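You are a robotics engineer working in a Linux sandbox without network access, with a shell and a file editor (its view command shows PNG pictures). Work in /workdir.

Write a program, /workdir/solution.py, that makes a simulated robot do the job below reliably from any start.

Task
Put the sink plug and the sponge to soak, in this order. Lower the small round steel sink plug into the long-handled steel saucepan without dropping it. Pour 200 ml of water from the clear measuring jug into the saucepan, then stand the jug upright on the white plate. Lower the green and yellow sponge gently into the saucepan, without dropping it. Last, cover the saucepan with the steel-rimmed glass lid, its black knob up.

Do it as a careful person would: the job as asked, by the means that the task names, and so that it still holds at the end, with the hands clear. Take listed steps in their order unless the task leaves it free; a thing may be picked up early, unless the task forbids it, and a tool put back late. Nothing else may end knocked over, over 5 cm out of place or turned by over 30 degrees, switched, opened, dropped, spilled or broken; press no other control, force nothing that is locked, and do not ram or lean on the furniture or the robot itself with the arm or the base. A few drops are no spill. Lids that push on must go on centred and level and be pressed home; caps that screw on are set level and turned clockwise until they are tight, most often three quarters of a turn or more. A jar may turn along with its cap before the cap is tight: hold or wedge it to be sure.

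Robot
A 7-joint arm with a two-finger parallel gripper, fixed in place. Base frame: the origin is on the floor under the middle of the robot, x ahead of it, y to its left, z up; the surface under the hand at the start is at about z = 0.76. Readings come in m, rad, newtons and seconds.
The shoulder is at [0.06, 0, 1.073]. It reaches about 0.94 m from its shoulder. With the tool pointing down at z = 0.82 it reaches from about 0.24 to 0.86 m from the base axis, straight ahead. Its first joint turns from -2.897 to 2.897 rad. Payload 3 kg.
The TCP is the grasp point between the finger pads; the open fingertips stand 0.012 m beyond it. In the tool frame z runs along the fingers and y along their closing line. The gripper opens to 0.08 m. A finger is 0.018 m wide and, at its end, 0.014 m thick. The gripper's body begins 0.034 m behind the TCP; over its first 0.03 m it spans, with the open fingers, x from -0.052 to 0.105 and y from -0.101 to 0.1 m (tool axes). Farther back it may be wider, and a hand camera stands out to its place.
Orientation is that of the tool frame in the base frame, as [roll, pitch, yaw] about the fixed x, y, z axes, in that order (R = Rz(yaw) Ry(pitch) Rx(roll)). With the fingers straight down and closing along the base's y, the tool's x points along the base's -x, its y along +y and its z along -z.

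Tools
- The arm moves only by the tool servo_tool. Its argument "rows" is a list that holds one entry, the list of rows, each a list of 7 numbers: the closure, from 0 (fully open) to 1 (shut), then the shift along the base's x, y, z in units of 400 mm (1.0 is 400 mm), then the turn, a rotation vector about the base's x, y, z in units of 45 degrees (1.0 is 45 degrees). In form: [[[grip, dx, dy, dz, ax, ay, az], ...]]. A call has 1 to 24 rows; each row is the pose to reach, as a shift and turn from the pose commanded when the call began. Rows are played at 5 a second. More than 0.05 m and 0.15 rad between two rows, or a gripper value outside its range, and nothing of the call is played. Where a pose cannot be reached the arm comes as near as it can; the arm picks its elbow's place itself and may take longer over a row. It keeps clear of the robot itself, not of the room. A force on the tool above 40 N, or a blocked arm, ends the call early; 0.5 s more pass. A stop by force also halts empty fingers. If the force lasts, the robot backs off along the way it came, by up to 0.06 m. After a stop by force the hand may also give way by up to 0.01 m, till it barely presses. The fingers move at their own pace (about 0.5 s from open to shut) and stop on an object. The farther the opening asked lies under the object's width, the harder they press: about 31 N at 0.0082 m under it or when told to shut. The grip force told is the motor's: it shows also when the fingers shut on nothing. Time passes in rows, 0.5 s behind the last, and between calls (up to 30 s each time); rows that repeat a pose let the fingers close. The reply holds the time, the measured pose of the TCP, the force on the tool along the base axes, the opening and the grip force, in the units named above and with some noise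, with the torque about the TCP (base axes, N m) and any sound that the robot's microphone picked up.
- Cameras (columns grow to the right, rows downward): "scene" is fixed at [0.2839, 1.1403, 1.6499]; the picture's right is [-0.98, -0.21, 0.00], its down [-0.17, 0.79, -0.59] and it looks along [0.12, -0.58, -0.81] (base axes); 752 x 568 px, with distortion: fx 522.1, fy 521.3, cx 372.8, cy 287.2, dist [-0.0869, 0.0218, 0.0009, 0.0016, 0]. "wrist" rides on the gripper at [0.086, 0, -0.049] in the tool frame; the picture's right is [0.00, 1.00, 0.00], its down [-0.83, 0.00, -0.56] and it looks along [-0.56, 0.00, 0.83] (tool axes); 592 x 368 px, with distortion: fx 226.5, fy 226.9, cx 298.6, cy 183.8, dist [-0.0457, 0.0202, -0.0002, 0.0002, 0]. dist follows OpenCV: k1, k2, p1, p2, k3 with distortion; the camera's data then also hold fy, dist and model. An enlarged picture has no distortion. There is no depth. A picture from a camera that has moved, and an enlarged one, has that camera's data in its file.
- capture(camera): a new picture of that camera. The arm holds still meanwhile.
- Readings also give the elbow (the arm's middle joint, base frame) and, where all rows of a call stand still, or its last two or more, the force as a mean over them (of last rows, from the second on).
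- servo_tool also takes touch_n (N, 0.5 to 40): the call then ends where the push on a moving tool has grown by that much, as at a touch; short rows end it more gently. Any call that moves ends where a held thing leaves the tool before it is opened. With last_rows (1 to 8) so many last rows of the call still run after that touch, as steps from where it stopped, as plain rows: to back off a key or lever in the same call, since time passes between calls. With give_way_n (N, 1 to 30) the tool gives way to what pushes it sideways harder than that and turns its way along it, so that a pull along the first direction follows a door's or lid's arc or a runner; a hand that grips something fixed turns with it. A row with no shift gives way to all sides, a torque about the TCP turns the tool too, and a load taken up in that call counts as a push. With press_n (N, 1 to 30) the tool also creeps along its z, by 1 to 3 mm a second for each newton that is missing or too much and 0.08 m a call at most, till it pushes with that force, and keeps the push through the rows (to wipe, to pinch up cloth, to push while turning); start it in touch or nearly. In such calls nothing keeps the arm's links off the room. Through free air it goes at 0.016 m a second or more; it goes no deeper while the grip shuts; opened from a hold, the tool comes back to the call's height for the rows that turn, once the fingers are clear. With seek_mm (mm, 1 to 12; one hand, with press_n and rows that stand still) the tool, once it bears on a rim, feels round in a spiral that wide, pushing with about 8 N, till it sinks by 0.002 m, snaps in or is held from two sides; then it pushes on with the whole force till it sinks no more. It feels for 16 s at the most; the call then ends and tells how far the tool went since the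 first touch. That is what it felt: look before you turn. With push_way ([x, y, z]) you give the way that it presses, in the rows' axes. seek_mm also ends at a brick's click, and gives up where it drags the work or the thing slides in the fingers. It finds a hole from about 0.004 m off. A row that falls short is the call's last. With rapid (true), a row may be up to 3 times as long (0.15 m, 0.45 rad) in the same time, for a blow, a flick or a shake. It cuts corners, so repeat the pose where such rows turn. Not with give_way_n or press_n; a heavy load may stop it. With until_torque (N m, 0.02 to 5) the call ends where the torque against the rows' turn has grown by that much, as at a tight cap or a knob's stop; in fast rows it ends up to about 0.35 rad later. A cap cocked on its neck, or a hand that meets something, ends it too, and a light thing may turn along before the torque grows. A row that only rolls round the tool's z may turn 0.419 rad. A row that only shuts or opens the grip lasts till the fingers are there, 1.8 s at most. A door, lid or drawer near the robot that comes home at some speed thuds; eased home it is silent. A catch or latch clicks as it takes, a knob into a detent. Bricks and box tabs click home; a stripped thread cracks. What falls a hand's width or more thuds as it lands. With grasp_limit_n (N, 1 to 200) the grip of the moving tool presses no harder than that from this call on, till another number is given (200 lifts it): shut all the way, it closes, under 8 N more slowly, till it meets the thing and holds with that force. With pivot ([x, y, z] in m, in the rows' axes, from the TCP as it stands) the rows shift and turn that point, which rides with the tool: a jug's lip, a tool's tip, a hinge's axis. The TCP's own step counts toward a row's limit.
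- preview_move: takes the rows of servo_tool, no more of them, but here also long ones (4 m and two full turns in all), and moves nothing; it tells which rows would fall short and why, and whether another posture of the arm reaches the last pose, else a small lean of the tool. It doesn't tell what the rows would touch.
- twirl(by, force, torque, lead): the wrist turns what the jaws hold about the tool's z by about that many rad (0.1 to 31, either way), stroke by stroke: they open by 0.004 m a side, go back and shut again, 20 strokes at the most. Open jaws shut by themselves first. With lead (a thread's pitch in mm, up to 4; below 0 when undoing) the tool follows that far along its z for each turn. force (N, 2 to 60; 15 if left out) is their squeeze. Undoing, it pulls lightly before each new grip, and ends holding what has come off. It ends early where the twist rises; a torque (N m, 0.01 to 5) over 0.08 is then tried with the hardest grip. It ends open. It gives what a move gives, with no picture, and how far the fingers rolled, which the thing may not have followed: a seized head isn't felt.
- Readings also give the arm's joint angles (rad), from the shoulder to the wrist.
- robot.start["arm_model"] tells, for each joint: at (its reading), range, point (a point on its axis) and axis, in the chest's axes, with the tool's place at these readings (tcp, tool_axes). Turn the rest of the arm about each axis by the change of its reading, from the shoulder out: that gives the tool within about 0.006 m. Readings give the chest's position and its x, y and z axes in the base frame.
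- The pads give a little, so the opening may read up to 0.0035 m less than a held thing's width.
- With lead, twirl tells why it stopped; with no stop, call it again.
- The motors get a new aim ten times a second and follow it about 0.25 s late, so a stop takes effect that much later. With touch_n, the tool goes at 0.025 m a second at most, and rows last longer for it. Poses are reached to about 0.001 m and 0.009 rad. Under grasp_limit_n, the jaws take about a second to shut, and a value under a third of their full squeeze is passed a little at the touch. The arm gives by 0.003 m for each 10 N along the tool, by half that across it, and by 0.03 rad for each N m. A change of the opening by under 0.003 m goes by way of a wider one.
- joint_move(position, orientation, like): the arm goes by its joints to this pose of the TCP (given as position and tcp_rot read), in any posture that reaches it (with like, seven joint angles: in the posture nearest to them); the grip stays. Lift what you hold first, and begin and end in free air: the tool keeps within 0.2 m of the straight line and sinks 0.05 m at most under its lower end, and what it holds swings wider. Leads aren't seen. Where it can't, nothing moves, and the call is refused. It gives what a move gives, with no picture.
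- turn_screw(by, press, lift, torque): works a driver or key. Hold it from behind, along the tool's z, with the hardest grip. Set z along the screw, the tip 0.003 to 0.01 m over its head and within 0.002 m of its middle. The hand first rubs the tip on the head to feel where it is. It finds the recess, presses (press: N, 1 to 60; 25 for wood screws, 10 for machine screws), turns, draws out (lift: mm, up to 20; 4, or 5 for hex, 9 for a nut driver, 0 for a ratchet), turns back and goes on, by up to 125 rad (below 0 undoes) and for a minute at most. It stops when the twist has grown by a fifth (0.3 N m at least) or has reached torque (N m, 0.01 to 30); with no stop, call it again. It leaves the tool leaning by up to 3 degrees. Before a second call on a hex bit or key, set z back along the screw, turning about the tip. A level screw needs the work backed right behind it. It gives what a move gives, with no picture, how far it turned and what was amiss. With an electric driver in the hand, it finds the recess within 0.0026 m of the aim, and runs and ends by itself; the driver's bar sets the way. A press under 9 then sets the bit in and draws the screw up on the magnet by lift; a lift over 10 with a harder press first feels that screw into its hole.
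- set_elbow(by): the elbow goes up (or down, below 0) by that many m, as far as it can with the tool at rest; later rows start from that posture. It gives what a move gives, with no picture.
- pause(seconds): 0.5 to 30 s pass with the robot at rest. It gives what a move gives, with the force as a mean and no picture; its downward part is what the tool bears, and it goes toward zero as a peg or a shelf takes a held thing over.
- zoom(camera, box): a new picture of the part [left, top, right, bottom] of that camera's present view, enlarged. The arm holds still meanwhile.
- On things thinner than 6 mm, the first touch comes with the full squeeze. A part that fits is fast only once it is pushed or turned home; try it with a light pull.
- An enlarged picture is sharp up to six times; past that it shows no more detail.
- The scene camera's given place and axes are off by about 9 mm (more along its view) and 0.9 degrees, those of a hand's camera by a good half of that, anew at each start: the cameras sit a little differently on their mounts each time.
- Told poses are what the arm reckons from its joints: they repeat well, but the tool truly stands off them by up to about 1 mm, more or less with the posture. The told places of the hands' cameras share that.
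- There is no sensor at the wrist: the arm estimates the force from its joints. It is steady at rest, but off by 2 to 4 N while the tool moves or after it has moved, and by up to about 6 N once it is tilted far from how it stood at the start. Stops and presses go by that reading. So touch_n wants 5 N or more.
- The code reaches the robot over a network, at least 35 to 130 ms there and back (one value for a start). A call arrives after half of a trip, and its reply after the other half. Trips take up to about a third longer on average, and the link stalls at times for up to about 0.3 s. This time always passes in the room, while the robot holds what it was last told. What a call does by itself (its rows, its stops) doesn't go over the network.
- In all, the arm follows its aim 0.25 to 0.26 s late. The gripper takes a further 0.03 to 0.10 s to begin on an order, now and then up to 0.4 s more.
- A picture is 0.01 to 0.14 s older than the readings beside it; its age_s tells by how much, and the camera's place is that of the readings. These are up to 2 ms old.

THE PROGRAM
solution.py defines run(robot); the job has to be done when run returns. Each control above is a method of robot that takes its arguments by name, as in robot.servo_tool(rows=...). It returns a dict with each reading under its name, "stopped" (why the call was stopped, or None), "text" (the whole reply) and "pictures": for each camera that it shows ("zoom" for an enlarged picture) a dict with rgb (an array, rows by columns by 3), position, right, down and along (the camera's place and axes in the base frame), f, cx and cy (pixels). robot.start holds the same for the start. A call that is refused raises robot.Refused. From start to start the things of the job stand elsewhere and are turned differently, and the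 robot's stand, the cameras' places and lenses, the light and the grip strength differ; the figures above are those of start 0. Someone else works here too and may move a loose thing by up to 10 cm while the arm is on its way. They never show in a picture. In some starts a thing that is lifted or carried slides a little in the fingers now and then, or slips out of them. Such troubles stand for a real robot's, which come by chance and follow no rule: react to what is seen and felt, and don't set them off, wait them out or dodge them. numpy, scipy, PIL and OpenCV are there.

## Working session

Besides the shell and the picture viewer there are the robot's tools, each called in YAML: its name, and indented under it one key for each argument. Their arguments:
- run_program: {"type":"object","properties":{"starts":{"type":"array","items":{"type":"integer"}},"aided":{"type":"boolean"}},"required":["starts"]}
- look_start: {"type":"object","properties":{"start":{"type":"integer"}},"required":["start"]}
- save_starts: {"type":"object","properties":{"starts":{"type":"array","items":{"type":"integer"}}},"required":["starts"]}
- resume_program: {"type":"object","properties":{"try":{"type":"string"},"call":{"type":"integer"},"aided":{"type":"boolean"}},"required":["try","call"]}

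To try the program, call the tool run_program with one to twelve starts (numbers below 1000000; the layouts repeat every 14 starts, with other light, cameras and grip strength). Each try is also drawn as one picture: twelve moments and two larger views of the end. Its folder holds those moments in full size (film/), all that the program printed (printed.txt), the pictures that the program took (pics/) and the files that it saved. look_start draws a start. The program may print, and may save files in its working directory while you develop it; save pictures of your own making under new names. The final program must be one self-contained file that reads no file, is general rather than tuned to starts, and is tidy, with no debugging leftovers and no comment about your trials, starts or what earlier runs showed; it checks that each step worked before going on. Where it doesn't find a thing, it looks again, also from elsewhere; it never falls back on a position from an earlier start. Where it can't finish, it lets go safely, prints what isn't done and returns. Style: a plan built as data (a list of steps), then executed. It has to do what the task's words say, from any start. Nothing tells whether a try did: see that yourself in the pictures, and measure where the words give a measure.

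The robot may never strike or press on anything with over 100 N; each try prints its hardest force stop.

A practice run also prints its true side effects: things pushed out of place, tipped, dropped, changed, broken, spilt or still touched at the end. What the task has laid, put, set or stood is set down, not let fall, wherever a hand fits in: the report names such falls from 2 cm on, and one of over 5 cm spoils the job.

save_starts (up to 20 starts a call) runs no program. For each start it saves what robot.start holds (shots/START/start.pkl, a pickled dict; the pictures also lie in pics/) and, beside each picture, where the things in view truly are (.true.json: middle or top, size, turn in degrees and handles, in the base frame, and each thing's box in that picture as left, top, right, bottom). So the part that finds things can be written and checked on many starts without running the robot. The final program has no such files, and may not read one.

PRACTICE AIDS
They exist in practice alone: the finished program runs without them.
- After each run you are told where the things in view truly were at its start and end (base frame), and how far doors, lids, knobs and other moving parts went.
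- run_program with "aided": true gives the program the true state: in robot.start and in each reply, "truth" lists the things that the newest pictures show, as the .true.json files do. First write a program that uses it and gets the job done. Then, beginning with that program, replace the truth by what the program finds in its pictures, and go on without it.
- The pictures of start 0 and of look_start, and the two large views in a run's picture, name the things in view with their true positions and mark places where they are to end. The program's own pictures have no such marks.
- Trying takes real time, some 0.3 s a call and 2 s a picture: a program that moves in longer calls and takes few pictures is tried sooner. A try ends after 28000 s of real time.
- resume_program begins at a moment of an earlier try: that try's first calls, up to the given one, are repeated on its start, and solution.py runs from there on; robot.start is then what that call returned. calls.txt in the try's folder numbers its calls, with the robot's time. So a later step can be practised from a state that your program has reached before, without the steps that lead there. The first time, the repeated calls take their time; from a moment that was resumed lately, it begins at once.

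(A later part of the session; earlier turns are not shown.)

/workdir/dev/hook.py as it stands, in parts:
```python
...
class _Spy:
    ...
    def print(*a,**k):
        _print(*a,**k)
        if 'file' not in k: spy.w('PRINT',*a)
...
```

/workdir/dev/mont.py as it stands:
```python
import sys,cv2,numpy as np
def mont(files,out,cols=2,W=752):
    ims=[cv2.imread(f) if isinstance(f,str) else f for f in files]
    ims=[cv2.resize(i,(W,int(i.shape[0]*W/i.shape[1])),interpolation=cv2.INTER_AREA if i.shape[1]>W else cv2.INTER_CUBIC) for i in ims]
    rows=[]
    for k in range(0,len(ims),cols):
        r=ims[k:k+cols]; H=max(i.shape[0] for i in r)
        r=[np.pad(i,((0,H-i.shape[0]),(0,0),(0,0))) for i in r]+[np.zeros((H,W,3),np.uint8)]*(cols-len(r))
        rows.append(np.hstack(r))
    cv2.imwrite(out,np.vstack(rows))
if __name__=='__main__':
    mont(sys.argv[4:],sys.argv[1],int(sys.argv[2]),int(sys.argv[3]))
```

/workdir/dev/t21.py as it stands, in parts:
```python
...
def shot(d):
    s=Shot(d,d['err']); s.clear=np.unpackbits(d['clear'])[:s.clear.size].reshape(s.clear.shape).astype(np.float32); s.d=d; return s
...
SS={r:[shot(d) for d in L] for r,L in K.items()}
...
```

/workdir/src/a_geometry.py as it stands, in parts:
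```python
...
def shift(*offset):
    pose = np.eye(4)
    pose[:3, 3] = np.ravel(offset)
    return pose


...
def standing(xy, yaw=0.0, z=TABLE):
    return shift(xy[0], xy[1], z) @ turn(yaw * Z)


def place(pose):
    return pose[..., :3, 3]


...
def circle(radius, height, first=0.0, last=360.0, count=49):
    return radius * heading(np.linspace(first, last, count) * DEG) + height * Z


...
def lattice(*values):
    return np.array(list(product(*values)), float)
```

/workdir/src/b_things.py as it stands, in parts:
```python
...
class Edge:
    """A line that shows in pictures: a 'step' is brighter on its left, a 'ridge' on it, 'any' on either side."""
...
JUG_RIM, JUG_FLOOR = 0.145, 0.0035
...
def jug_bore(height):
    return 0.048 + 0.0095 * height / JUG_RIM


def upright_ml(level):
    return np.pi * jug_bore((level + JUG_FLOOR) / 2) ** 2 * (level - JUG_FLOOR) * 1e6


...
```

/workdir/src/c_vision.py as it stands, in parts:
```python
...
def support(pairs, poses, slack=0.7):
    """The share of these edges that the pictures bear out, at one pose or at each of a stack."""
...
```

```bash
cd /workdir && cat src/f_job.py
```

```text
# ---------------------------------------------------------------- the job

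POUR_ML = 200
ATTEMPTS = 8
YAWS = np.arange(0, 360, 10) * DEG


class Grasp(NamedTuple):
    """The jaws' opening before and in a grasp, the widths that mean a hold, and the way in along the thing's x."""
    before: float
    holding: float
    widths: tuple
    entry: float = 0.0


GRASPS = {"plug": Grasp(0.044, 0.0, (0.008, 0.024)), "jug": Grasp(0.044, 0.0, (0.017, 0.026), 0.006),
          "sponge": Grasp(0.08, 0.048, (0.045, 0.06)), "lid": Grasp(0.066, 0.0, (0.025, 0.044))}
NEEDED = ("saucepan", "plate", *GRASPS)


def jug_grip(lean):
    """The handle's top pinched with the fingertips braced against the wall, so that the jug cannot swivel."""
    return shift(0.0555 + 0.0105 * np.cos(lean) + 0.009 * np.sin(lean), 0, 0.127) @ pointing(0, lean)


def pouring(pan, yaw, tilt):
    """The jug at this tilt with its lip over the saucepan, as low as its belly allows."""
    height = PAN_RIM + np.interp(tilt / DEG, (0, 30, 50, 58, 70), (0.217, 0.115, 0.057, 0.045, 0.035))
    return standing(place(pan), yaw) @ shift(0.033, 0, height) @ turn(-tilt * Y) @ shift(-JUG_LIP)


def pours(pan, seat):
    """The tool's ways of tipping the jug, from each side of the saucepan."""
    return [[pouring(pan, yaw, tilt * DEG) @ np.linalg.inv(seat) for tilt in (0, 30, 50, 76)] for yaw in YAWS]


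def descents(target, height, seat):
    """The tool's ways of lowering a thing, level, onto the middle of another."""
    return [[standing(place(target), yaw, z) @ np.linalg.inv(seat) for z in (CARRY, TABLE + height)] for yaw in YAWS]


class Job:
    """The steps of the job and their checks. Each step can be begun anew after a setback."""

    def __init__(self, robot):
        self.arm = Arm(robot)
        self.eyes = Eyes(robot, self.arm)
        self.taken_from = self.full_ml = self.left_ml = None
        self.placed = {}  # poses in the frames of their targets

    def cost(self, options, opening, ignore=(), target=None, load=None):
        """How hard each option (a row of tool poses) is for the arm, and how near it comes to other things."""
        options = np.array(options)
        hand = carry(options, np.r_[HAND, HAND_CAMERA, finger(opening, 1), finger(opening, -1)])
        points = hand if load is None else np.concatenate([hand, carry(options, load)], 2)
        others = np.concatenate([posts(name, pose)[1 if name == target else 0:]
                                 for name, pose in self.eyes.where.items() if name not in ignore])
        offsets = points[..., None, :] - others[:, :3]
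        room = np.maximum(np.hypot(offsets[..., 0], offsets[..., 1]) - others[:, 3], offsets[..., 2]).min((1, 2, 3))
        return self.arm.chain.strain(options).max(1) + np.interp(room, (-0.1, 0.003, 0.012, 0.03), (100, 5, 1, 0))

    def choose(self, options, costs):
        """The index of the cheapest option, with a small liking for those that need little turning."""
        twist = self.arm.chain.twist
        costs = costs + 0.1 * abs(twist(np.array(options)[:, 0]) - twist(self.arm.pose))
        if costs.min() > 8:
            raise Setback("there is no safe way for the hand")
        return costs.argmin()

    def holds(self, name):
        low, high = GRASPS[name].widths
        return low < self.arm.width < high and self.arm.reading["finger_force"] > 1.2

    def check_hold(self):
        if not self.holds(self.eyes.held):
            raise Setback(f"the {self.eyes.held} left the tool")

    def pick(self, name, grips, dislikes):
        """Take a thing by the best of these grips (tool poses in its frame), and lift it."""
        arm, eyes, grasp = self.arm, self.eyes, GRASPS[name]
        if eyes.held == name:
            return
        pose = eyes.where[name]
        options = [[pose @ grip, at_height(pose @ grip, HOVER)] for grip in grips]
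        goal = options[self.choose(options, self.cost(options, grasp.before, [name]) + dislikes)][0]

        def aim_anew(slack, trust):
            here, new = arm.pose, eyes.find(name, trust)
            period = {"jug": 2 * np.pi, "sponge": np.pi}.get(name, 1e-9)
            angle = (yaw_of(new) - yaw_of(pose) + period / 2) % period - period / 2
            if apart(new, pose) > slack or abs(angle) > 0.15 or gap(here, arm.pose)[0] > slack:
                raise Setback(f"the {name} is not where the hand went")
            return new, shift(place(new)) @ turn(angle * Z) @ shift(-place(pose)) @ goal

        arm.jump(at_height(goal, HOVER))
        pose, goal = aim_anew(0.015, 0.05)
        arm.opening, back = grasp.before, shift(grasp.entry * pose[:3, 0])
        arm.glide(at_height(back @ goal, HOVER - 0.03), shift(0.04 * Z) @ back @ goal)
        pose, goal = aim_anew(0.006, 0.15)
        if arm.glide(shift(0.03 * Z) @ back @ goal, back @ goal, goal, touch=12):
            arm.glide(back @ arm.pose)
            raise Setback(f"the fingers met something on their way to the {name}")
        arm.jaws(grasp.holding)
        if not self.holds(name):
            arm.jaws(grasp.before)
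            arm.glide(back @ arm.pose)
            raise Setback(f"the fingers missed the {name}")
        eyes.held, eyes.seat, self.taken_from = name, np.linalg.inv(arm.pose) @ pose, eyes.where.pop(name)
        free = shift(0.012 * Z - 1.5 * place(back)) @ goal
        arm.glide(free, at_height(free, goal[2, 3] + CARRY - pose[2, 3]), **GENTLY)
        self.check_hold()

    def bring(self, target, ways, ignore=(), **pace):
        """Carry what is held to the start of the best of ways(the target's pose); give that way's index."""
        arm, eyes = self.arm, self.eyes
        pose = eyes.where[target]
        options = ways(pose)
        load = carry(eyes.seat, bulk(eyes.held))
        index = self.choose(options, self.cost(options, arm.width + 0.02, ignore, target, load))
        arm.swing(options[index][0], **pace)
        self.check_hold()
        if apart(eyes.find(target), pose) > 0.015 or apart(arm.pose, options[index][0]) > 0.015:
            raise Setback(f"the {target} is not where the hand went")
        return index

    def set_down(self, goal):
        """Lower what is held till it is felt to stand at this pose."""
        goal = goal @ np.linalg.inv(self.eyes.seat)
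        self.arm.glide(shift(0.015 * Z) @ goal, speed=0.1, spin=0.4)
        for _ in range(2):
            self.arm.glide(shift(-0.012 * Z) @ goal, speed=0.012, touch=6)
            if self.arm.pose[2, 3] < goal[2, 3] + 0.004:
                break

    def release(self, opening):
        eyes, pose = self.eyes, self.arm.pose @ self.eyes.seat
        eyes.where[eyes.held], eyes.held = standing(place(pose), yaw_of(pose)), None
        self.arm.jaws(opening)

    def get_clear(self):
        """Note if a thing has left the fingers, and raise the hand over all that stands on the table."""
        arm, eyes = self.arm, self.eyes
        if eyes.held:
            arm.jaws(arm.opening)
            if not self.holds(eyes.held):
                self.release(max(arm.opening, 0.03))
        arm.rise(CARRY + arm.pose[2, 3] - (arm.pose @ eyes.seat)[2, 3] if eyes.held else HOVER)

    def let_go(self):
        """Put what is held back where it was taken from."""
        if self.eyes.held:
            self.arm.swing(at_height(self.taken_from, CARRY) @ np.linalg.inv(self.eyes.seat), **GENTLY)
            self.set_down(self.taken_from)
            self.release(min(GRASPS[self.eyes.held].before + 0.01, 0.08))
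        self.arm.rise(HOVER + 0.1)

    def survey(self):
        if not self.eyes.where:
            self.eyes.survey()
        for name in NEEDED:
            if name not in self.eyes.where:
                self.eyes.find(name)

    def put_plug(self):
        """The hand is wider than the saucepan, so it dips in at one side, rolled so that one end of it goes in too."""
        arm, eyes = self.arm, self.eyes
        choices = lattice(YAWS, np.array([0, -15, 15]) * DEG)
        self.pick("plug", [shift(0.026 * Z) @ pointing(*choice) for choice in choices], 8 * abs(choices[:, 1]))

        def dips(pan):
            rolled = pointing() @ turn(-16 * DEG * X) @ turn(3 * DEG * Y)
            return [[standing(place(pan), yaw) @ shift(0, -aside, z) @ rolled
                     for aside, z in ((0.034, CARRY - TABLE + 0.03), (0.034, 0.09), (0.038, 0.07), (0.038, 0.044))]
                    for yaw in YAWS]

        index = self.bring("saucepan", dips)
        above, rim, inside, floor = dips(eyes.where["saucepan"])[index]
        arm.glide(above, rim, speed=0.1)
        arm.glide(inside, shift(-0.002 * Z) @ floor, speed=0.02, touch=7)
        if arm.pose[2, 3] > floor[2, 3] + 0.008:
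            raise Setback("the hand does not get down into the saucepan")
        self.release(0.03)
        arm.glide(inside, rim, speed=0.05)

    def take_jug(self):
        """Take the jug with a lean of the hand that also suits the saucepan and the plate."""
        eyes, leans, dislikes = self.eyes, np.array([10, 16, 22, 28, 34]) * DEG, []
        if eyes.held != "jug":
            for seat in (np.linalg.inv(jug_grip(lean)) for lean in leans):
                ways = {"saucepan": pours(eyes.where["saucepan"], seat),
                        "plate": descents(eyes.where["plate"], PLATE_WELL, seat)}
                dislikes.append(sum(self.cost(ways[target], 0.044, ["jug"], target, carry(seat, bulk("jug"))).min()
                                    for target in ways))
            self.pick("jug", [jug_grip(lean) for lean in leans], dislikes + leans - min(dislikes))
        eyes.sight_held()

    def pour(self):
        """Read how full the jug is, then tip it just so far that it keeps all but the wanted amount."""
        arm, eyes = self.arm, self.eyes

        def tip(goal, spin):
            tilts = np.linspace(tilt_of(eyes.pose_of("jug")), goal, 12)[1:]
            arm.glide(*(pouring(pan, yaw, tilt) @ np.linalg.inv(eyes.seat) for tilt in tilts), speed=0.13, spin=spin)

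        self.take_jug()
        yaw = YAWS[self.bring("saucepan", lambda pan: pours(pan, eyes.seat), **GENTLY)]
        pan = eyes.where["saucepan"]
        if self.full_ml is None:
            self.full_ml = self.left_ml = 300  # TEMPORARY
        last = tilt_leaving(self.full_ml - POUR_ML)
        aim = last - 4 * DEG
        try:
            tip(tilt_leaving(self.left_ml) - 7 * DEG, 0.4)
            eyes.sight_held()
            if eyes.glance("saucepan", 0.15) and apart(eyes.where["saucepan"], pan) > 0.015:
                raise Setback("the saucepan is not under the jug")
            for _ in range(4):
                tip(aim, 0.12)
                arm.pause(3)
                eyes.sight_held()
                shown = eyes.read_tilt()
                self.left_ml, aim = tilted_ml(shown), tilt_of(eyes.pose_of("jug")) + last - shown
                if self.has_poured(4):
                    break
        finally:
            tip(0, 0.4)
        print(f"Poured about {self.full_ml - self.left_ml:.0f} ml.")

    def stand_jug(self):
        arm, eyes = self.arm, self.eyes
        self.take_jug()
        yaw = YAWS[self.bring("plate", lambda plate: descents(plate, PLATE_WELL, eyes.seat), **GENTLY)]
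        self.set_down(standing(place(eyes.where["plate"]), yaw, TABLE + PLATE_WELL))
        self.release(0.055)
        arm.glide(shift(0.005 * heading(yaw)) @ arm.pose)

    def put_sponge(self):
        """Taken slantwise by one end, the sponge reaches the floor beside the plug while the hand stays over the rim."""
        arm, eyes = self.arm, self.eyes
        choices = lattice((0, np.pi), (0, np.pi), (1, 0.5, 0))
        grips = [turn(end * Z) @ shift(0.028 * slant, 0, 0.029) @ pointing(0, 22 * DEG * slant) @ turn(flip * Z)
                 for end, flip, slant in choices]
        self.pick("sponge", grips, 2 * (1 - choices[:, 2]))

        def dips(pan):
            x, y, _ = place(pan) - place(pan @ self.placed["plug"])
            side = np.arctan2(y, x)
            return [[standing(place(pan) + 0.008 * heading(side), z=z) @ pointing(side + angle * DEG)
                     @ shift(-0.8 * eyes.seat[0, 3] * X) for z in (HOVER, TABLE + PAN_RIM - 0.032)]
                    for angle in (90, -90, 75, -75, 105, -105)]

        index = self.bring("saucepan", dips, ["plug"])
        above, floor = dips(eyes.where["saucepan"])[index]
        arm.glide(above, shift(0.02 * Z) @ floor, speed=0.1)
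        arm.glide(floor, speed=0.02, touch=7)
        self.release(0.072)

    def put_lid(self):
        eyes = self.eyes
        choices = lattice(YAWS, np.array([0, 10, 20, 30]) * DEG)
        self.pick("lid", [shift(0.05 * Z) @ pointing(*choice) for choice in choices], 2 * choices[:, 1])
        yaw = YAWS[self.bring("saucepan", lambda pan: descents(pan, LID_SEAT, eyes.seat), ["saucepan"])]
        eyes.sight_held()
        self.set_down(standing(place(eyes.where["saucepan"]), yaw, TABLE + LID_SEAT))
        self.release(0.066)

    def knows(self, *names):
        return all(name in self.eyes.where for name in names)

    def has_poured(self, slack):
        return self.full_ml is not None and self.full_ml - self.left_ml > POUR_ML - slack

    def is_placed(self, name, target, height, slack):
        """Look whether a thing rests at this height within slack of its target's middle."""
        eyes, where = self.eyes, self.eyes.where
        if eyes.held or apart(where[name], where[target]) > 0.1 or not eyes.find_placed(name, target, TABLE + height):
            return False
        self.placed[name] = np.linalg.inv(where[target]) @ where[name]
        return apart(where[name], where[target]) < slack

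    def is_clear(self):
        return not self.eyes.held and self.arm.pose[2, 3] > HOVER + 0.09


class Step(NamedTuple):
    words: str
    action: Callable
    check: Callable
    wanted: tuple = ()


PLAN = [
    Step("find the things", Job.survey, Job.knows, NEEDED),
    Step("lower the plug into the saucepan", Job.put_plug, Job.is_placed, ("plug", "saucepan", PAN_FLOOR, 0.06)),
    Step(f"pour {POUR_ML} ml into the saucepan", Job.pour, Job.has_poured, (10,)),
    Step("stand the jug on the plate", Job.stand_jug, Job.is_placed, ("jug", "plate", PLATE_WELL, 0.025)),
    Step("lower the sponge into the saucepan", Job.put_sponge, Job.is_placed, ("sponge", "saucepan", PAN_FLOOR, 0.06)),
    Step("cover the saucepan with the lid", Job.put_lid, Job.is_placed, ("lid", "saucepan", LID_SEAT, 0.006)),
    Step("take the hand away", Job.let_go, Job.is_clear),
]


def achieve(robot, job, step):
    """Work at a step till its check holds; tell whether it came to that."""
    for attempts_left in range(ATTEMPTS, -1, -1):
        try:
            job.get_clear()
            if step.check(job, *step.wanted):
                return True
            if attempts_left:
                step.action(job)
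        except (Setback, robot.Refused) as reason:
            print(f"Setback in '{step.words}': {reason}.")
    return False


def run(robot):
    job = Job(robot)
    for number, step in enumerate(PLAN):
        if not achieve(robot, job, step):
            undone = PLAN[number:-1] if achieve(robot, job, PLAN[-1]) else PLAN[number:]
            print("Not done:", "; ".join(step.words for step in undone))
            return
    print("All steps are done.")
```

```bash
cd /workdir && cat dev/t21.py dev/t20.py dev/t19.py dev/hook.py dev/weigh.py dev/sum.sh dev/lg.sh dev/v.py dev/scales.py dev/weights.py; ls runs | tail -30
```

```text
from lib import *
from weights import LEFT
K=pickle.load(open('/workdir/dev/levels.pkl','rb'))
def shot(d):
    s=Shot(d,d['err']); s.clear=np.unpackbits(d['clear'])[:s.clear.size].reshape(s.clear.shape).astype(np.float32); s.d=d; return s
def rl(shot,jug,span=55,c=0.2,lo=0.025,far=False,refine=True):
    x,y,_=shot.picture["position"]-place(jug)
    facing=standing(place(jug),np.arctan2(y,x),jug[2,3])
    FOOT=[Edge(circle(*ring,-span,span,21),contrast=c) for ring in((0.05,0.0005),(0.0482,JUG_FLOOR))]
    poses=np.array([facing@shift(*o,0) for o in lattice(*[np.arange(-0.003,0.003,0.0002)]*2)])
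    feet=support(product([shot],FOOT),poses,0.0); pose=poses[feet.argmax()]
    levels=np.arange(lo,0.07,0.0002)
    def top(l): return [Edge(circle(jug_bore(l),l,span,-span,21),contrast=c)]+[Edge(circle(jug_bore(l),l,180-span,180+span,21),'any',contrast=c)]*far
    tops=[support(product([shot],top(l)),pose,0.0) for l in levels]; l=levels[np.argmax(tops)]
    if refine:
        n=fit(lambda n:product([shot],FOOT+top(l+n[2]),[pose@shift(n[0],n[1],0)]),np.full(3,0.005),(3,2)); l+=n[2]
    return upright_ml(l),min(feet.max(),max(tops))
SS={r:[shot(d) for d in L] for r,L in K.items()}
if __name__=='__main__':
  for kw in (dict(refine=False),dict(),dict(c=0.1),dict(c=0.4,refine=False),dict(far=True),dict(span=40),dict(span=65)):
    R=np.array([[rl(s,s.d['where']['jug'],**kw) for s in L[:7]] for L in SS.values()])
    ok=R[...,1]>0.55*np.percentile(R[...,1],80)
    print(kw,*[f"{s.d['cam'][0]}{s.d['note'][0]} n{ok[:,k].sum()} {np.median(R[ok[:,k],k,0]):.0f}±{R[ok[:,k],k,0].std():.1f}" for k,s in enumerate(SS['014_start0'][:7])])
    if not kw:
        for r,row in zip(SS,R): print('   ',r,*['%.0f(%.2f)'%tuple(v) for v in row])
from lib import *
from weights import LEFT
import re
rows=[]; keep={}
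for run,left in LEFT.items():
    log=open(f'/workdir/runs/{run}/log.txt').read()
    T=re.findall(r'tilt ([\d.]+)> grip.*tilt ([\d.]+)> err.*tilt (\d+) \[\d+s\]\n.*\nread_tilt \(\) -> \S+ (\S+) deg',log)
    print(run,left,*['/'.join(t) for t in T[-4:]]); t=list(map(float,T[-1])); rows.append([left,tilted_ml(t[0]*DEG),tilted_ml(t[3]*DEG)])
    S=pickle.load(open(f'/workdir/runs/{run}/shots.pkl','rb')); i=int(re.search(r'LEVELSHOTS (\d+)',log)[1])
    for d in S[i:i+2]: d['note']='plate'
    keep[run]=[d for d in S if d.get('note') in('far','hover','close','grasp','plate')]
r=np.array(rows); e=r[:,1:]-r[:,:1]; e=np.c_[e,e.mean(1)]; print(e.mean(0),e.std(0))
pickle.dump(keep,open('/workdir/dev/levels.pkl','wb'))
from lib import *
for run in sys.argv[1:]:
    S=load(run); L=[s for s in S if s.d.get('note') in('far','hover','close','grasp')]
    print(run,*[f"{s.d['cam'][0]}{s.d['note'][0]} %.0f(%.2f)"%read_level(s,s.d['where']['jug']) for s in L])


# ======== development hook
import pickle, time, traceback
_run = run
_NAMES={'saucepan':'saucepan','plate':'side plate','lid':'saucepan lid','plug':'plug','sponge':'sponge','jug':'measuring jug','jar':'storage jar lid'}
class _Spy:
    def __init__(s,r): s.r=r; s.start=r.start; s.Refused=r.Refused; s.log=open('log.txt','w'); s.truth={t['name']:t for t in r.start.get('truth') or []}; s.n=0; s.t0=time.time(); s.shots=[]; s.held=None
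    def w(s,*a): print(*a,file=s.log,flush=True)
    def __getattr__(s,name):
        def f(**kw):
            try: r=getattr(s.r,name)(**kw)
            except s.Refused as e: s.w('REFUSED',name,e); raise
            s.n+=1
            if name in('capture','zoom'):
                for t in r.get('truth') or []:
                    o=s.truth.get(t['name'])
                    if o and t['name']!=_NAMES.get(s.held) and 'centre' in t and np.linalg.norm(np.subtract(o['centre'],t['centre']))>0.003: s.w('MOVED',t['name'],o['centre'],o.get('yaw'),'->',t['centre'],t.get('yaw'),t.get('tilt'))
                    s.truth[t['name']]=t
            else:
                extra=[l for l in r['text'].split('\n') if any(k in l for k in('reach','sound','heard','thud','clink'))]
                s.w(f"  #{s.n} {name} n={len(kw['rows'][0]) if 'rows' in kw else ''} t={r['t']} p={r['position']} rot={r['tcp_rot']} F={r['contact_force']} w={r['grip_width']} {r['finger_force']} q={np.round(r['joint angles'],2).tolist()}",r['stopped'] or '',*extra)
            return r
        return f
def _fmt(v):
    if isinstance(v,np.ndarray) and v.shape==(4,4): return f"<{np.round(place(v),4).tolist()} yaw {yaw_of(v)/DEG:.1f} tilt {np.arccos(np.clip(v[2,2],-1,1))/DEG:.1f}>"
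    if isinstance(v,tuple): return '('+', '.join(map(_fmt,v))+')'
    if isinstance(v,(float,np.floating)): return f"{v:.3f}"
    return str(v) if isinstance(v,(str,int,bool,np.bool_,np.integer,type(None))) else '.'
def run(robot):
    spy=_Spy(robot)
    def wrap(cls,name,after=None):
        old=getattr(cls,name)
        def new(self,*a,**k):
            r=old(self,*a,**k)
            spy.w(name,_fmt(a),'->',_fmt(r),after(self,a,r) if after else '',f'[{time.time()-spy.t0:.0f}s]'); return r
        setattr(cls,name,new)
    def tr(name,pose):
        t=spy.truth.get(_NAMES.get(name))
        if not t or pose is None: return ''
        c=carry(pose,np.array([[{'saucepan':.083,'jug':.0153}.get(name,0),0,{'saucepan':.0485}.get(name,SHAPES[name].height/2)]]))[0]
        return f"err {np.round((c-t['centre'])*1000,1).tolist()} true yaw {t.get('yaw')} tilt {t.get('tilt')}"
    global search, support, achieve, print
    _search,_support,_achieve,_print=search,support,achieve,print
    def support(*a,**k):
        spy.last=_support(*a,**k); return spy.last
    def search(shots,shape,around,reach,trust=0.0):
        r=_search(shots,shape,around,reach,trust); name,kind=[(n,k) for k,T in(('',SHAPES),('PLACED',PLACED)) for n in T if T[n] is shape][0]
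        spy.w('   search',name+kind,[getattr(s,'id',-1) for s in shots],trust,_fmt(r),'q=%.2f'%quality(shots,shape,around if r is None else r),tr(name,r)); return r
    def achieve(robot,job,step):
        spy.w('STEP',step.words,f'[{time.time()-spy.t0:.0f}s]'); return _achieve(robot,job,step)
    def print(*a,**k):
        _print(*a,**k)
        if 'file' not in k: spy.w('PRINT',*a)
    _prep=Eyes.prepare
    def prep(self,camera,picture,target=None):
        s=_prep(self,camera,picture,target); s.id=len(spy.shots); d=dict(picture); rd=self.arm.reading; spy.eyes=self
        d.update(cam=camera,tag=str(target),tcp=rd['position'],rot=rd['tcp_rot'],q=rd['joint angles'],width=rd['grip_width'],truth=list(spy.truth.values()),clear=np.packbits(s.clear>0),err=s.error,held=self.held,seat=self.seat,where=dict(self.where),call=spy.n); spy.shots.append(d); spy.w('   shot',s.id,camera,target); return s
    Eyes.prepare=prep
    _holds=Job.holds
    def holds(self,name): spy.held=name; return _holds(self,name)
    Job.holds=holds
    wrap(Eyes,'sight_held',lambda s,a,r:'%.2f '%spy.last+f'sh{len(spy.shots)-2} '+_fmt(s.arm.pose@s.seat)+' grip '+_fmt(np.linalg.inv(s.seat))+' '+tr(s.held,s.arm.pose@s.seat))
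    wrap(Eyes,'survey',lambda s,a,r:str({k:np.round(v*1000,1).tolist() for k,v in s.errors.items()})+' '.join(n+' '+tr(n,p) for n,p in s.where.items()))
    wrap(Eyes,'read_tilt',lambda s,a,r:f'{r/DEG:.1f} deg {tilted_ml(r):.0f} ml')
    wrap(Job,'choose',lambda s,a,r:f"cost {a[1][r]:.2f} twist {s.arm.chain.twist(np.array(a[0][r][0]))/DEG:.0f}")
    def extra(s,a,r):
        if a[0]=='jug':
            for c in s.errors: s.zoom(c,'jug')
            return f'LEVELSHOTS {len(spy.shots)-2}'
        return ''
    wrap(Eyes,'find_placed',extra)
    try: _run(spy)
    except Exception: spy.w(traceback.format_exc()); _print(traceback.format_exc()[-600:])
    finally: pickle.dump(spy.shots,open('shots.pkl','wb'))


# ======== practice only: weigh the jug before and after the pour
def _tagged(eyes,tag,cams=CAMERAS):
    for c in cams:
        s=eyes.zoom(c,'jug'); eyes.robot.shots[-1]['note']=tag
_find=Eyes.find
def _f(self,name,trust=0.05):
    r=_find(self,name,trust)
    if name=='jug': _tagged(self,'hover' if trust<0.1 else 'close')
    return r
Eyes.find=_f
_h=Job.holds
def _hh(self,name):
    r=_h(self,name)
    if name=='jug' and not self.eyes.held: _tagged(self.eyes,'grasp')
    return r
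Job.holds=_hh
def weigh(job):
    arm,eyes=job.arm,job.eyes
    pan=eyes.where['saucepan']; y0=np.round(yaw_of(pan)/(15*DEG))*15*DEG
    goal=standing(place(pan),y0)@standing((-0.70,0.095),-40*DEG,0.0185)
    arm.swing(at_height(goal,CARRY)@np.linalg.inv(eyes.seat),**GENTLY)
    job.set_down(goal); arm.jaws(0.044); arm.pause(2)
    eyes.capture('wrist'); eyes.robot.shots[-1]['note']='scale'
    back=eyes.first_pose@np.linalg.inv(arm.pose)
    u,v=eyes.first['wrist'].project(carry(back@standing(place(pan),y0),np.array([[-0.70,-0.016,0.018]])))[0]
    u,v=np.clip(u,80,510),np.clip(v,50,316)
    cv2.imwrite(f'scale{job.n}.png',eyes.robot.zoom(camera='wrist',box=[int(u-80),int(v-50),int(u+80),int(v+50)])['pictures']['zoom']['rgb'][...,::-1]); job.n+=1
    arm.jaws(0.0); arm.glide(shift(0.15*Z)@arm.pose,**GENTLY)
def first(job):
    job.n=0; _tagged(job.eyes,'far',['scene']); job.take_jug(); weigh(job)
_sight=Eyes.sight_held
PLAN=[PLAN[0],Step('weigh',first,lambda j:getattr(j,'n',0)>0),PLAN[2],Step('weigh again',lambda j:(j.take_jug(),weigh(j)),lambda j:j.n>1),PLAN[3],PLAN[-1]]
#!/bin/bash
for r in "$@"; do echo "== $r"; grep -E "^(PRINT|MOVED|REFUSED|Traceback|[A-Za-z]*Error)|left the tool|thud|read_level|read_tilt" runs/$r/log.txt | sed 's/ q=\[[^]]*\]//; s/servo_tool/st/; s/, /,/g; s/ *\[[0-9]*s\]//; s/read_level (\(.\)[a-z]*) -> \([0-9]*\).*/\1\2/; s/read_tilt () -> //' | cut -c1-170 | tr '\n' ';'; echo; done
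#!/bin/bash
grep -v "^   shot" runs/$1/log.txt | sed -n '/^survey/,$p' | sed 's/ q=\[[^]]*\]//; s/servo_tool/st/; s/ true yaw/ ty/g; s/, /,/g' | cut -c1-${2:-200}
from lib import *
S=load(sys.argv[1]); ims=[]
for i in sys.argv[4:]:
    s=S[int(i)]; d=s.d; it=[]
    if d['held']==d['tag']=='jug': it=[carry(s.tool@d['seat'],e.points) for e in (HELD['jug']['wrist'] if d['cam']=='wrist' else HELD['jug']['scene'])]
    elif d['held']==d['tag']: it=lines(d['held'],s.tool@d['seat'])
    im=draw(s,it,1,min(2,110/d['rgb'].mean()*.8)); cv2.putText(im,f"{i} {d['tag']}",(5,18),0,.6,(0,255,255)); ims.append(im)
mont(ims,'/workdir/view/a.png',int(sys.argv[2]),int(sys.argv[3]))
import sys,cv2,os,numpy as np
sys.path.insert(0,'/workdir/dev')
from mont import mont
ims=[]
for r in sys.argv[1:]:
    for k in(0,1):
        f=f'/workdir/runs/{r}/scale{k}.png'
        if not os.path.exists(f): continue
        im=cv2.imread(f); h,w=im.shape[:2]; im=cv2.warpAffine(im,cv2.getRotationMatrix2D((w/2,h/2),235,1),(w,h)); cv2.putText(im,f'{r[9:]} {k}',(5,60),0,2,(0,0,255),4); ims.append(im)
mont(ims,'/workdir/view/a.png',6,260)
LEFT={'014_start0':115,'014_start4':108,**{f'015_start{k}':v for k,v in {1:98,2:93,3:91,5:106,6:97,7:96,8:91,9:91,10:102,11:98,12:93,13:94}.items()}}
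005_start7
005_start9
006_start3
007_start3
008_start3
009_start8
010_start8
011_start0
011_start8
012_start0
013_start1
013_start2
013_start3
013_start4
013_start5
013_start6
014_start0
014_start4
015_start1
015_start10
015_start11
015_start12
015_start13
015_start2
015_start3
015_start5
015_start6
015_start7
015_start8
015_start9
```

```bash
cd /workdir && cat dev/lib.py && cd dev && time python t21.py
```

```text
import glob,pickle,sys,json,time
sys.path.insert(0,'/workdir/dev')
from mont import mont
exec(compile(''.join(open(f).read() for f in sorted(glob.glob('/workdir/src/*.py'))),'solution','exec'))
np.set_printoptions(precision=2,suppress=True,linewidth=170)
NAMES={'saucepan':'saucepan','plate':'side plate','lid':'saucepan lid','plug':'plug','sponge':'sponge','jug':'measuring jug','jar':'storage jar lid'}
def tposes(things):
    T={t['name']:t for t in things}; out={}
    for k,n in NAMES.items():
        if n not in T: continue
        t=T[n]
        if k=='sponge':
            c=np.array(t['corners'])[:,:2]; d=[c[i]-c[0] for i in (1,2,3)]; d.sort(key=np.linalg.norm); yaw=np.arctan2(d[1][1],d[1][0])
        else: yaw=t['yaw']*DEG
        out[k]=standing(t['centre'],yaw)@shift({'saucepan':-0.083,'jug':-0.0153}.get(k,0),0,0)
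    if 'saucepan' in out: out['grinder']=out['saucepan']@shift(.15,.25,0)
    return out
def start_truth(s):
    o={}
    for c in('wrist','scene'): o.update(tposes(json.load(open(f'/workdir/shots/{s}/pics/000_{c}.true.json'))['things']))
    return o
def campose(d):
    T=np.eye(4); T[:3,3]=d['position']; T[:3,:3]=Rotation.from_matrix(np.column_stack([d['right'],d['down'],d['along']])).as_matrix(); return T
_st=pickle.load(open('/workdir/shots/8/start.pkl','rb')); _T=np.eye(4); _T[:3,3]=_st['position']; _T[:3,:3]=Rotation.from_euler('xyz',_st['tcp_rot']).as_matrix(); CAMT=np.linalg.inv(_T)@campose(_st['pictures']['wrist'])
def tool_of(d):
    if d['cam']=='wrist': return campose(d)@np.linalg.inv(CAMT)
    T=np.eye(4); T[:3,3]=d['tcp']; T[:3,:3]=Rotation.from_euler('xyz',d['rot']).as_matrix(); return T
def fingers_(w):
    return [np.r_[lattice((-.012,.012),(s*(w/2-.001),s*(w/2+.017)),(.014,)),lattice((-.014,.014),(s*(w/2-.001),s*(w/2+.029)),(-.022,-.04))] for s in(1,-1)]
def mk(d,err):
    s=Shot(d,err[d['cam']])
    if d['cam']=='wrist':
        for side in (1,-1): s.hide(carry(tool_of(d),finger(0.08 if d.get('width') is None else d['width'],side)))
    return s
def draw(shot,items,scale=2,gain=1.0,crop=None):
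    rgb=shot.picture['rgb']*(0.6+0.4*shot.clear[...,None])
    im=cv2.resize(np.clip(rgb[...,::-1]*gain,0,255).astype(np.uint8),None,fx=scale,fy=scale,interpolation=cv2.INTER_CUBIC)
    for pts in items:
        for u,v in shot.project(pts): cv2.circle(im,(int(((u+.5)*scale-.5)*16),int(((v+.5)*scale-.5)*16)),16,(0,255,0),-1,cv2.LINE_AA,4)
    if crop is not None:
        uv=shot.project(np.concatenate(items))*scale; c=(uv.min(0)+uv.max(0))/2; h=int((uv.max(0)-uv.min(0)).max()*crop)
        im=cv2.getRectSubPix(im,(h,h),tuple(map(float,c)))
    return im
def lines(name,pose): return [carry(pose,e.points) for e in [*SHAPES[name].rings,*SHAPES[name].marks]]
def load(run):
    S=pickle.load(open(f'/workdir/runs/{run}/shots.pkl','rb')); out=[]
    for d in S:
        s=Shot(d,d['err']); s.clear=np.unpackbits(d['clear'])[:s.clear.size].reshape(s.clear.shape).astype(np.float32); s.d=d; s.tool=tool_of(d); s.T=tposes(d['truth']); out.append(s)
    return out
{'refine': False} sf n9 311±2.0 wh n8 312±1.6 sh n10 312±2.6 wc n9 308±3.4 sc n10 311±3.5 wg n2 314±0.0 sg n10 311±2.5
{} sf n9 310±2.1 wh n8 312±3.1 sh n10 310±1.8 wc n9 310±1.7 sc n10 310±2.0 wg n2 312±0.1 sg n10 311±1.6
    014_start0 311(0.79) 319(0.49) 311(0.75) 313(0.70) 311(0.75) 312(0.65) 311(0.75)
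    014_start4 312(0.78) 309(0.52) 312(0.82) 307(0.64) 312(0.83) 310(0.43) 311(0.82)
    015_start1 307(0.44) 317(0.42) 308(0.48) 398(0.06) 307(0.61) 302(0.15) 313(0.52)
    015_start2 311(0.86) 319(0.28) 311(0.86) 309(0.46) 311(0.86) 328(0.18) 311(0.87)
    015_start3 310(0.85) 310(0.69) 310(0.83) 312(0.35) 310(0.82) 311(0.40) 310(0.80)
    015_start5 310(0.29) 318(0.24) 310(0.30) 302(0.20) 310(0.29) 335(0.16) 311(0.30)
    015_start6 315(0.55) 315(0.35) 314(0.57) 308(0.55) 315(0.56) 337(0.14) 315(0.55)
    015_start7 309(0.54) 309(0.48) 309(0.54) 310(0.49) 309(0.55) 335(0.17) 309(0.55)
    015_start8 310(0.84) 313(0.54) 310(0.85) 308(0.23) 310(0.85) 273(0.13) 310(0.85)
    015_start9 315(0.37) 311(0.57) 315(0.34) 309(0.54) 315(0.31) 312(0.19) 314(0.33)
    015_start10 309(0.85) 312(0.50) 309(0.86) 311(0.78) 310(0.84) 312(0.74) 310(0.84)
    015_start11 320(0.33) 314(0.46) 318(0.32) 311(0.49) 319(0.35) 335(0.17) 322(0.31)
    015_start12 309(0.38) 315(0.41) 309(0.44) 315(0.10) 309(0.44) 496(0.12) 311(0.54)
    015_start13 271(0.06) 317(0.39) 262(0.08) 312(0.46) 264(0.09) 295(0.24) 277(0.07)
{'c': 0.1} sf n10 311±5.1 wh n8 312±1.7 sh n11 311±4.2 wc n9 309±1.7 sc n10 310±3.0 wg n2 312±0.1 sg n11 311±2.6
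{'c': 0.4, 'refine': False} sf n10 311±3.0 wh n6 314±3.6 sh n10 311±2.8 wc n7 309±2.6 sc n10 311±2.9 wg n4 313±1.8 sg n10 312±2.7
{'far': True} sf n11 312±3.9 wh n14 312±1.9 sh n12 312±3.8 wc n9 306±4.3 sc n12 312±4.0 wg n3 311±3.9 sg n11 312±3.7
{'span': 40} sf n8 310±1.5 wh n10 311±2.9 sh n8 310±1.5 wc n7 309±1.8 sc n9 310±2.0 wg n4 311±1.0 sg n10 310±1.6
{'span': 65} sf n9 310±2.0 wh n2 312±1.1 sh n10 310±2.0 wc n7 310±2.0 sc n10 310±2.0 wg n2 312±0.2 sg n10 311±1.8
real	1m8.668s
user	1m7.531s
sys	0m1.223s
```

```bash
cd /workdir/dev && cat > t22.py <<'EOF'
from t21 import *
def wedges(l,span=55): return [Edge(circle(jug_bore(l),l,span,-span,21),contrast=.2),Edge(circle(jug_bore(l),l,180-span,180+span,21),'any',contrast=.2)]
levels=np.arange(0.02,0.125,0.0002)
def curve(shot,jug,span=55):
    x,y,_=shot.picture["position"]-place(jug)
    facing=standing(place(jug),np.arctan2(y,x),jug[2,3])
    FOOT=[Edge(circle(*ring,-span,span,21),contrast=.2) for ring in((0.05,0.0005),(0.0482,JUG_FLOOR))]
    poses=np.array([facing@shift(*o,0) for o in lattice(*[np.arange(-0.003,0.003,0.0002)]*2)])
    feet=support(product([shot],FOOT),poses,0.0); pose=poses[feet.argmax()]
    return feet.max(),np.array([[support([(shot,e)],pose,0.0) for e in wedges(l,span)] for l in levels])
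for span in (55,45):
  print('span',span); out=[]
  for r,L in SS.items():
    C=[curve(s,s.d['where']['jug'],span) for s in L[1:3]]
    line=[]
    for f in (lambda c:c.mean(1),lambda c:(c.mean(1)+c.min(1))/2):
        tot=sum(w*f(c) for w,c in C); i=tot.argmax(); rest=tot[abs(levels-levels[i])>0.003]; j=np.where(abs(levels-levels[i])>0.003,tot,-9).argmax()
        line.append('%.0f %.2f (2nd %.0f %.2f)'%(upright_ml(levels[i]),tot[i],upright_ml(levels[j]),tot[j])); out.append(upright_ml(levels[i]))
    print(r,*line,'|',*['f%.2f %.0f %.2f'%(w,upright_ml(levels[c.mean(1).argmax()]),c.mean(1).max()) for w,c in C])
  o=np.reshape(out,(-1,2)); print(o.mean(0),o.std(0))
EOF
time python t22.py
```

```text
span 55
014_start0 312 1.14 (2nd 287 0.32) 312 1.07 (2nd 339 0.24) | f0.68 314 0.64 f0.87 312 0.80
014_start4 314 1.38 (2nd 288 0.41) 312 1.29 (2nd 287 0.27) | f0.82 309 0.66 f0.95 314 0.89
015_start1 311 0.74 (2nd 285 0.29) 309 0.67 (2nd 335 0.18) | f0.71 314 0.58 f0.48 311 0.69
015_start2 316 0.91 (2nd 342 0.40) 316 0.74 (2nd 343 0.27) | f0.68 337 0.48 f0.97 314 0.74
015_start3 311 1.39 (2nd 285 0.40) 311 1.34 (2nd 337 0.23) | f0.85 311 0.64 f0.96 311 0.88
015_start5 311 0.50 (2nd 337 0.29) 312 0.37 (2nd 339 0.22) | f0.71 322 0.53 f0.41 309 0.41
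015_start6 314 0.87 (2nd 288 0.26) 314 0.73 (2nd 288 0.20) | f0.72 312 0.61 f0.58 314 0.76
015_start7 312 0.88 (2nd 287 0.37) 312 0.79 (2nd 287 0.26) | f0.75 309 0.67 f0.62 312 0.62
015_start8 309 1.27 (2nd 283 0.44) 309 1.18 (2nd 335 0.32) | f0.80 312 0.68 f0.96 309 0.76
015_start9 319 1.02 (2nd 293 0.44) 319 0.85 (2nd 293 0.38) | f0.81 311 0.72 f0.81 324 0.62
015_start10 314 1.44 (2nd 288 0.45) 312 1.34 (2nd 287 0.31) | f0.84 312 0.70 f0.96 314 0.89
015_start11 322 0.94 (2nd 296 0.41) 322 0.75 (2nd 296 0.35) | f0.78 312 0.62 f0.82 325 0.61
015_start12 309 0.69 (2nd 283 0.28) 309 0.65 (2nd 335 0.16) | f0.69 311 0.53 f0.44 309 0.76
015_start13 312 0.43 (2nd 285 0.27) 312 0.36 (2nd 287 0.20) | f0.72 312 0.59 f0.08 270 0.54
[313.39 313.16] [3.52 3.57]
span 45
014_start0 312 1.19 (2nd 287 0.32) 312 1.14 (2nd 287 0.20) | f0.70 312 0.66 f0.86 312 0.84
014_start4 312 1.45 (2nd 287 0.46) 312 1.39 (2nd 287 0.32) | f0.86 308 0.71 f0.96 314 0.90
015_start1 311 0.73 (2nd 285 0.26) 311 0.66 (2nd 285 0.14) | f0.76 312 0.57 f0.42 311 0.73
015_start2 316 1.03 (2nd 290 0.45) 316 0.88 (2nd 290 0.28) | f0.67 319 0.52 f0.97 314 0.71
015_start3 311 1.39 (2nd 285 0.40) 311 1.31 (2nd 285 0.20) | f0.86 311 0.64 f0.97 311 0.87
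015_start5 311 0.59 (2nd 283 0.28) 311 0.51 (2nd 337 0.24) | f0.72 314 0.66 f0.39 304 0.34
015_start6 314 0.94 (2nd 288 0.32) 314 0.81 (2nd 288 0.25) | f0.75 312 0.66 f0.59 314 0.75
015_start7 311 0.97 (2nd 285 0.38) 311 0.90 (2nd 285 0.26) | f0.80 309 0.70 f0.64 312 0.66
015_start8 309 1.29 (2nd 283 0.45) 309 1.19 (2nd 283 0.32) | f0.82 311 0.69 f0.96 309 0.75
015_start9 319 1.10 (2nd 293 0.49) 319 0.96 (2nd 293 0.43) | f0.86 311 0.79 f0.82 322 0.61
015_start10 314 1.52 (2nd 288 0.52) 312 1.43 (2nd 287 0.35) | f0.88 311 0.76 f0.97 314 0.89
015_start11 322 0.95 (2nd 287 0.43) 322 0.77 (2nd 296 0.38) | f0.80 314 0.65 f0.82 325 0.58
015_start12 308 0.61 (2nd 282 0.24) 309 0.56 (2nd 335 0.17) | f0.73 309 0.55 f0.41 301 0.59
015_start13 314 0.47 (2nd 285 0.27) 314 0.39 (2nd 288 0.19) | f0.76 314 0.61 f0.07 274 0.54
[313.16 313.16] [3.73 3.57]
real	0m14.129s
user	0m13.284s
sys	0m1.036s
```

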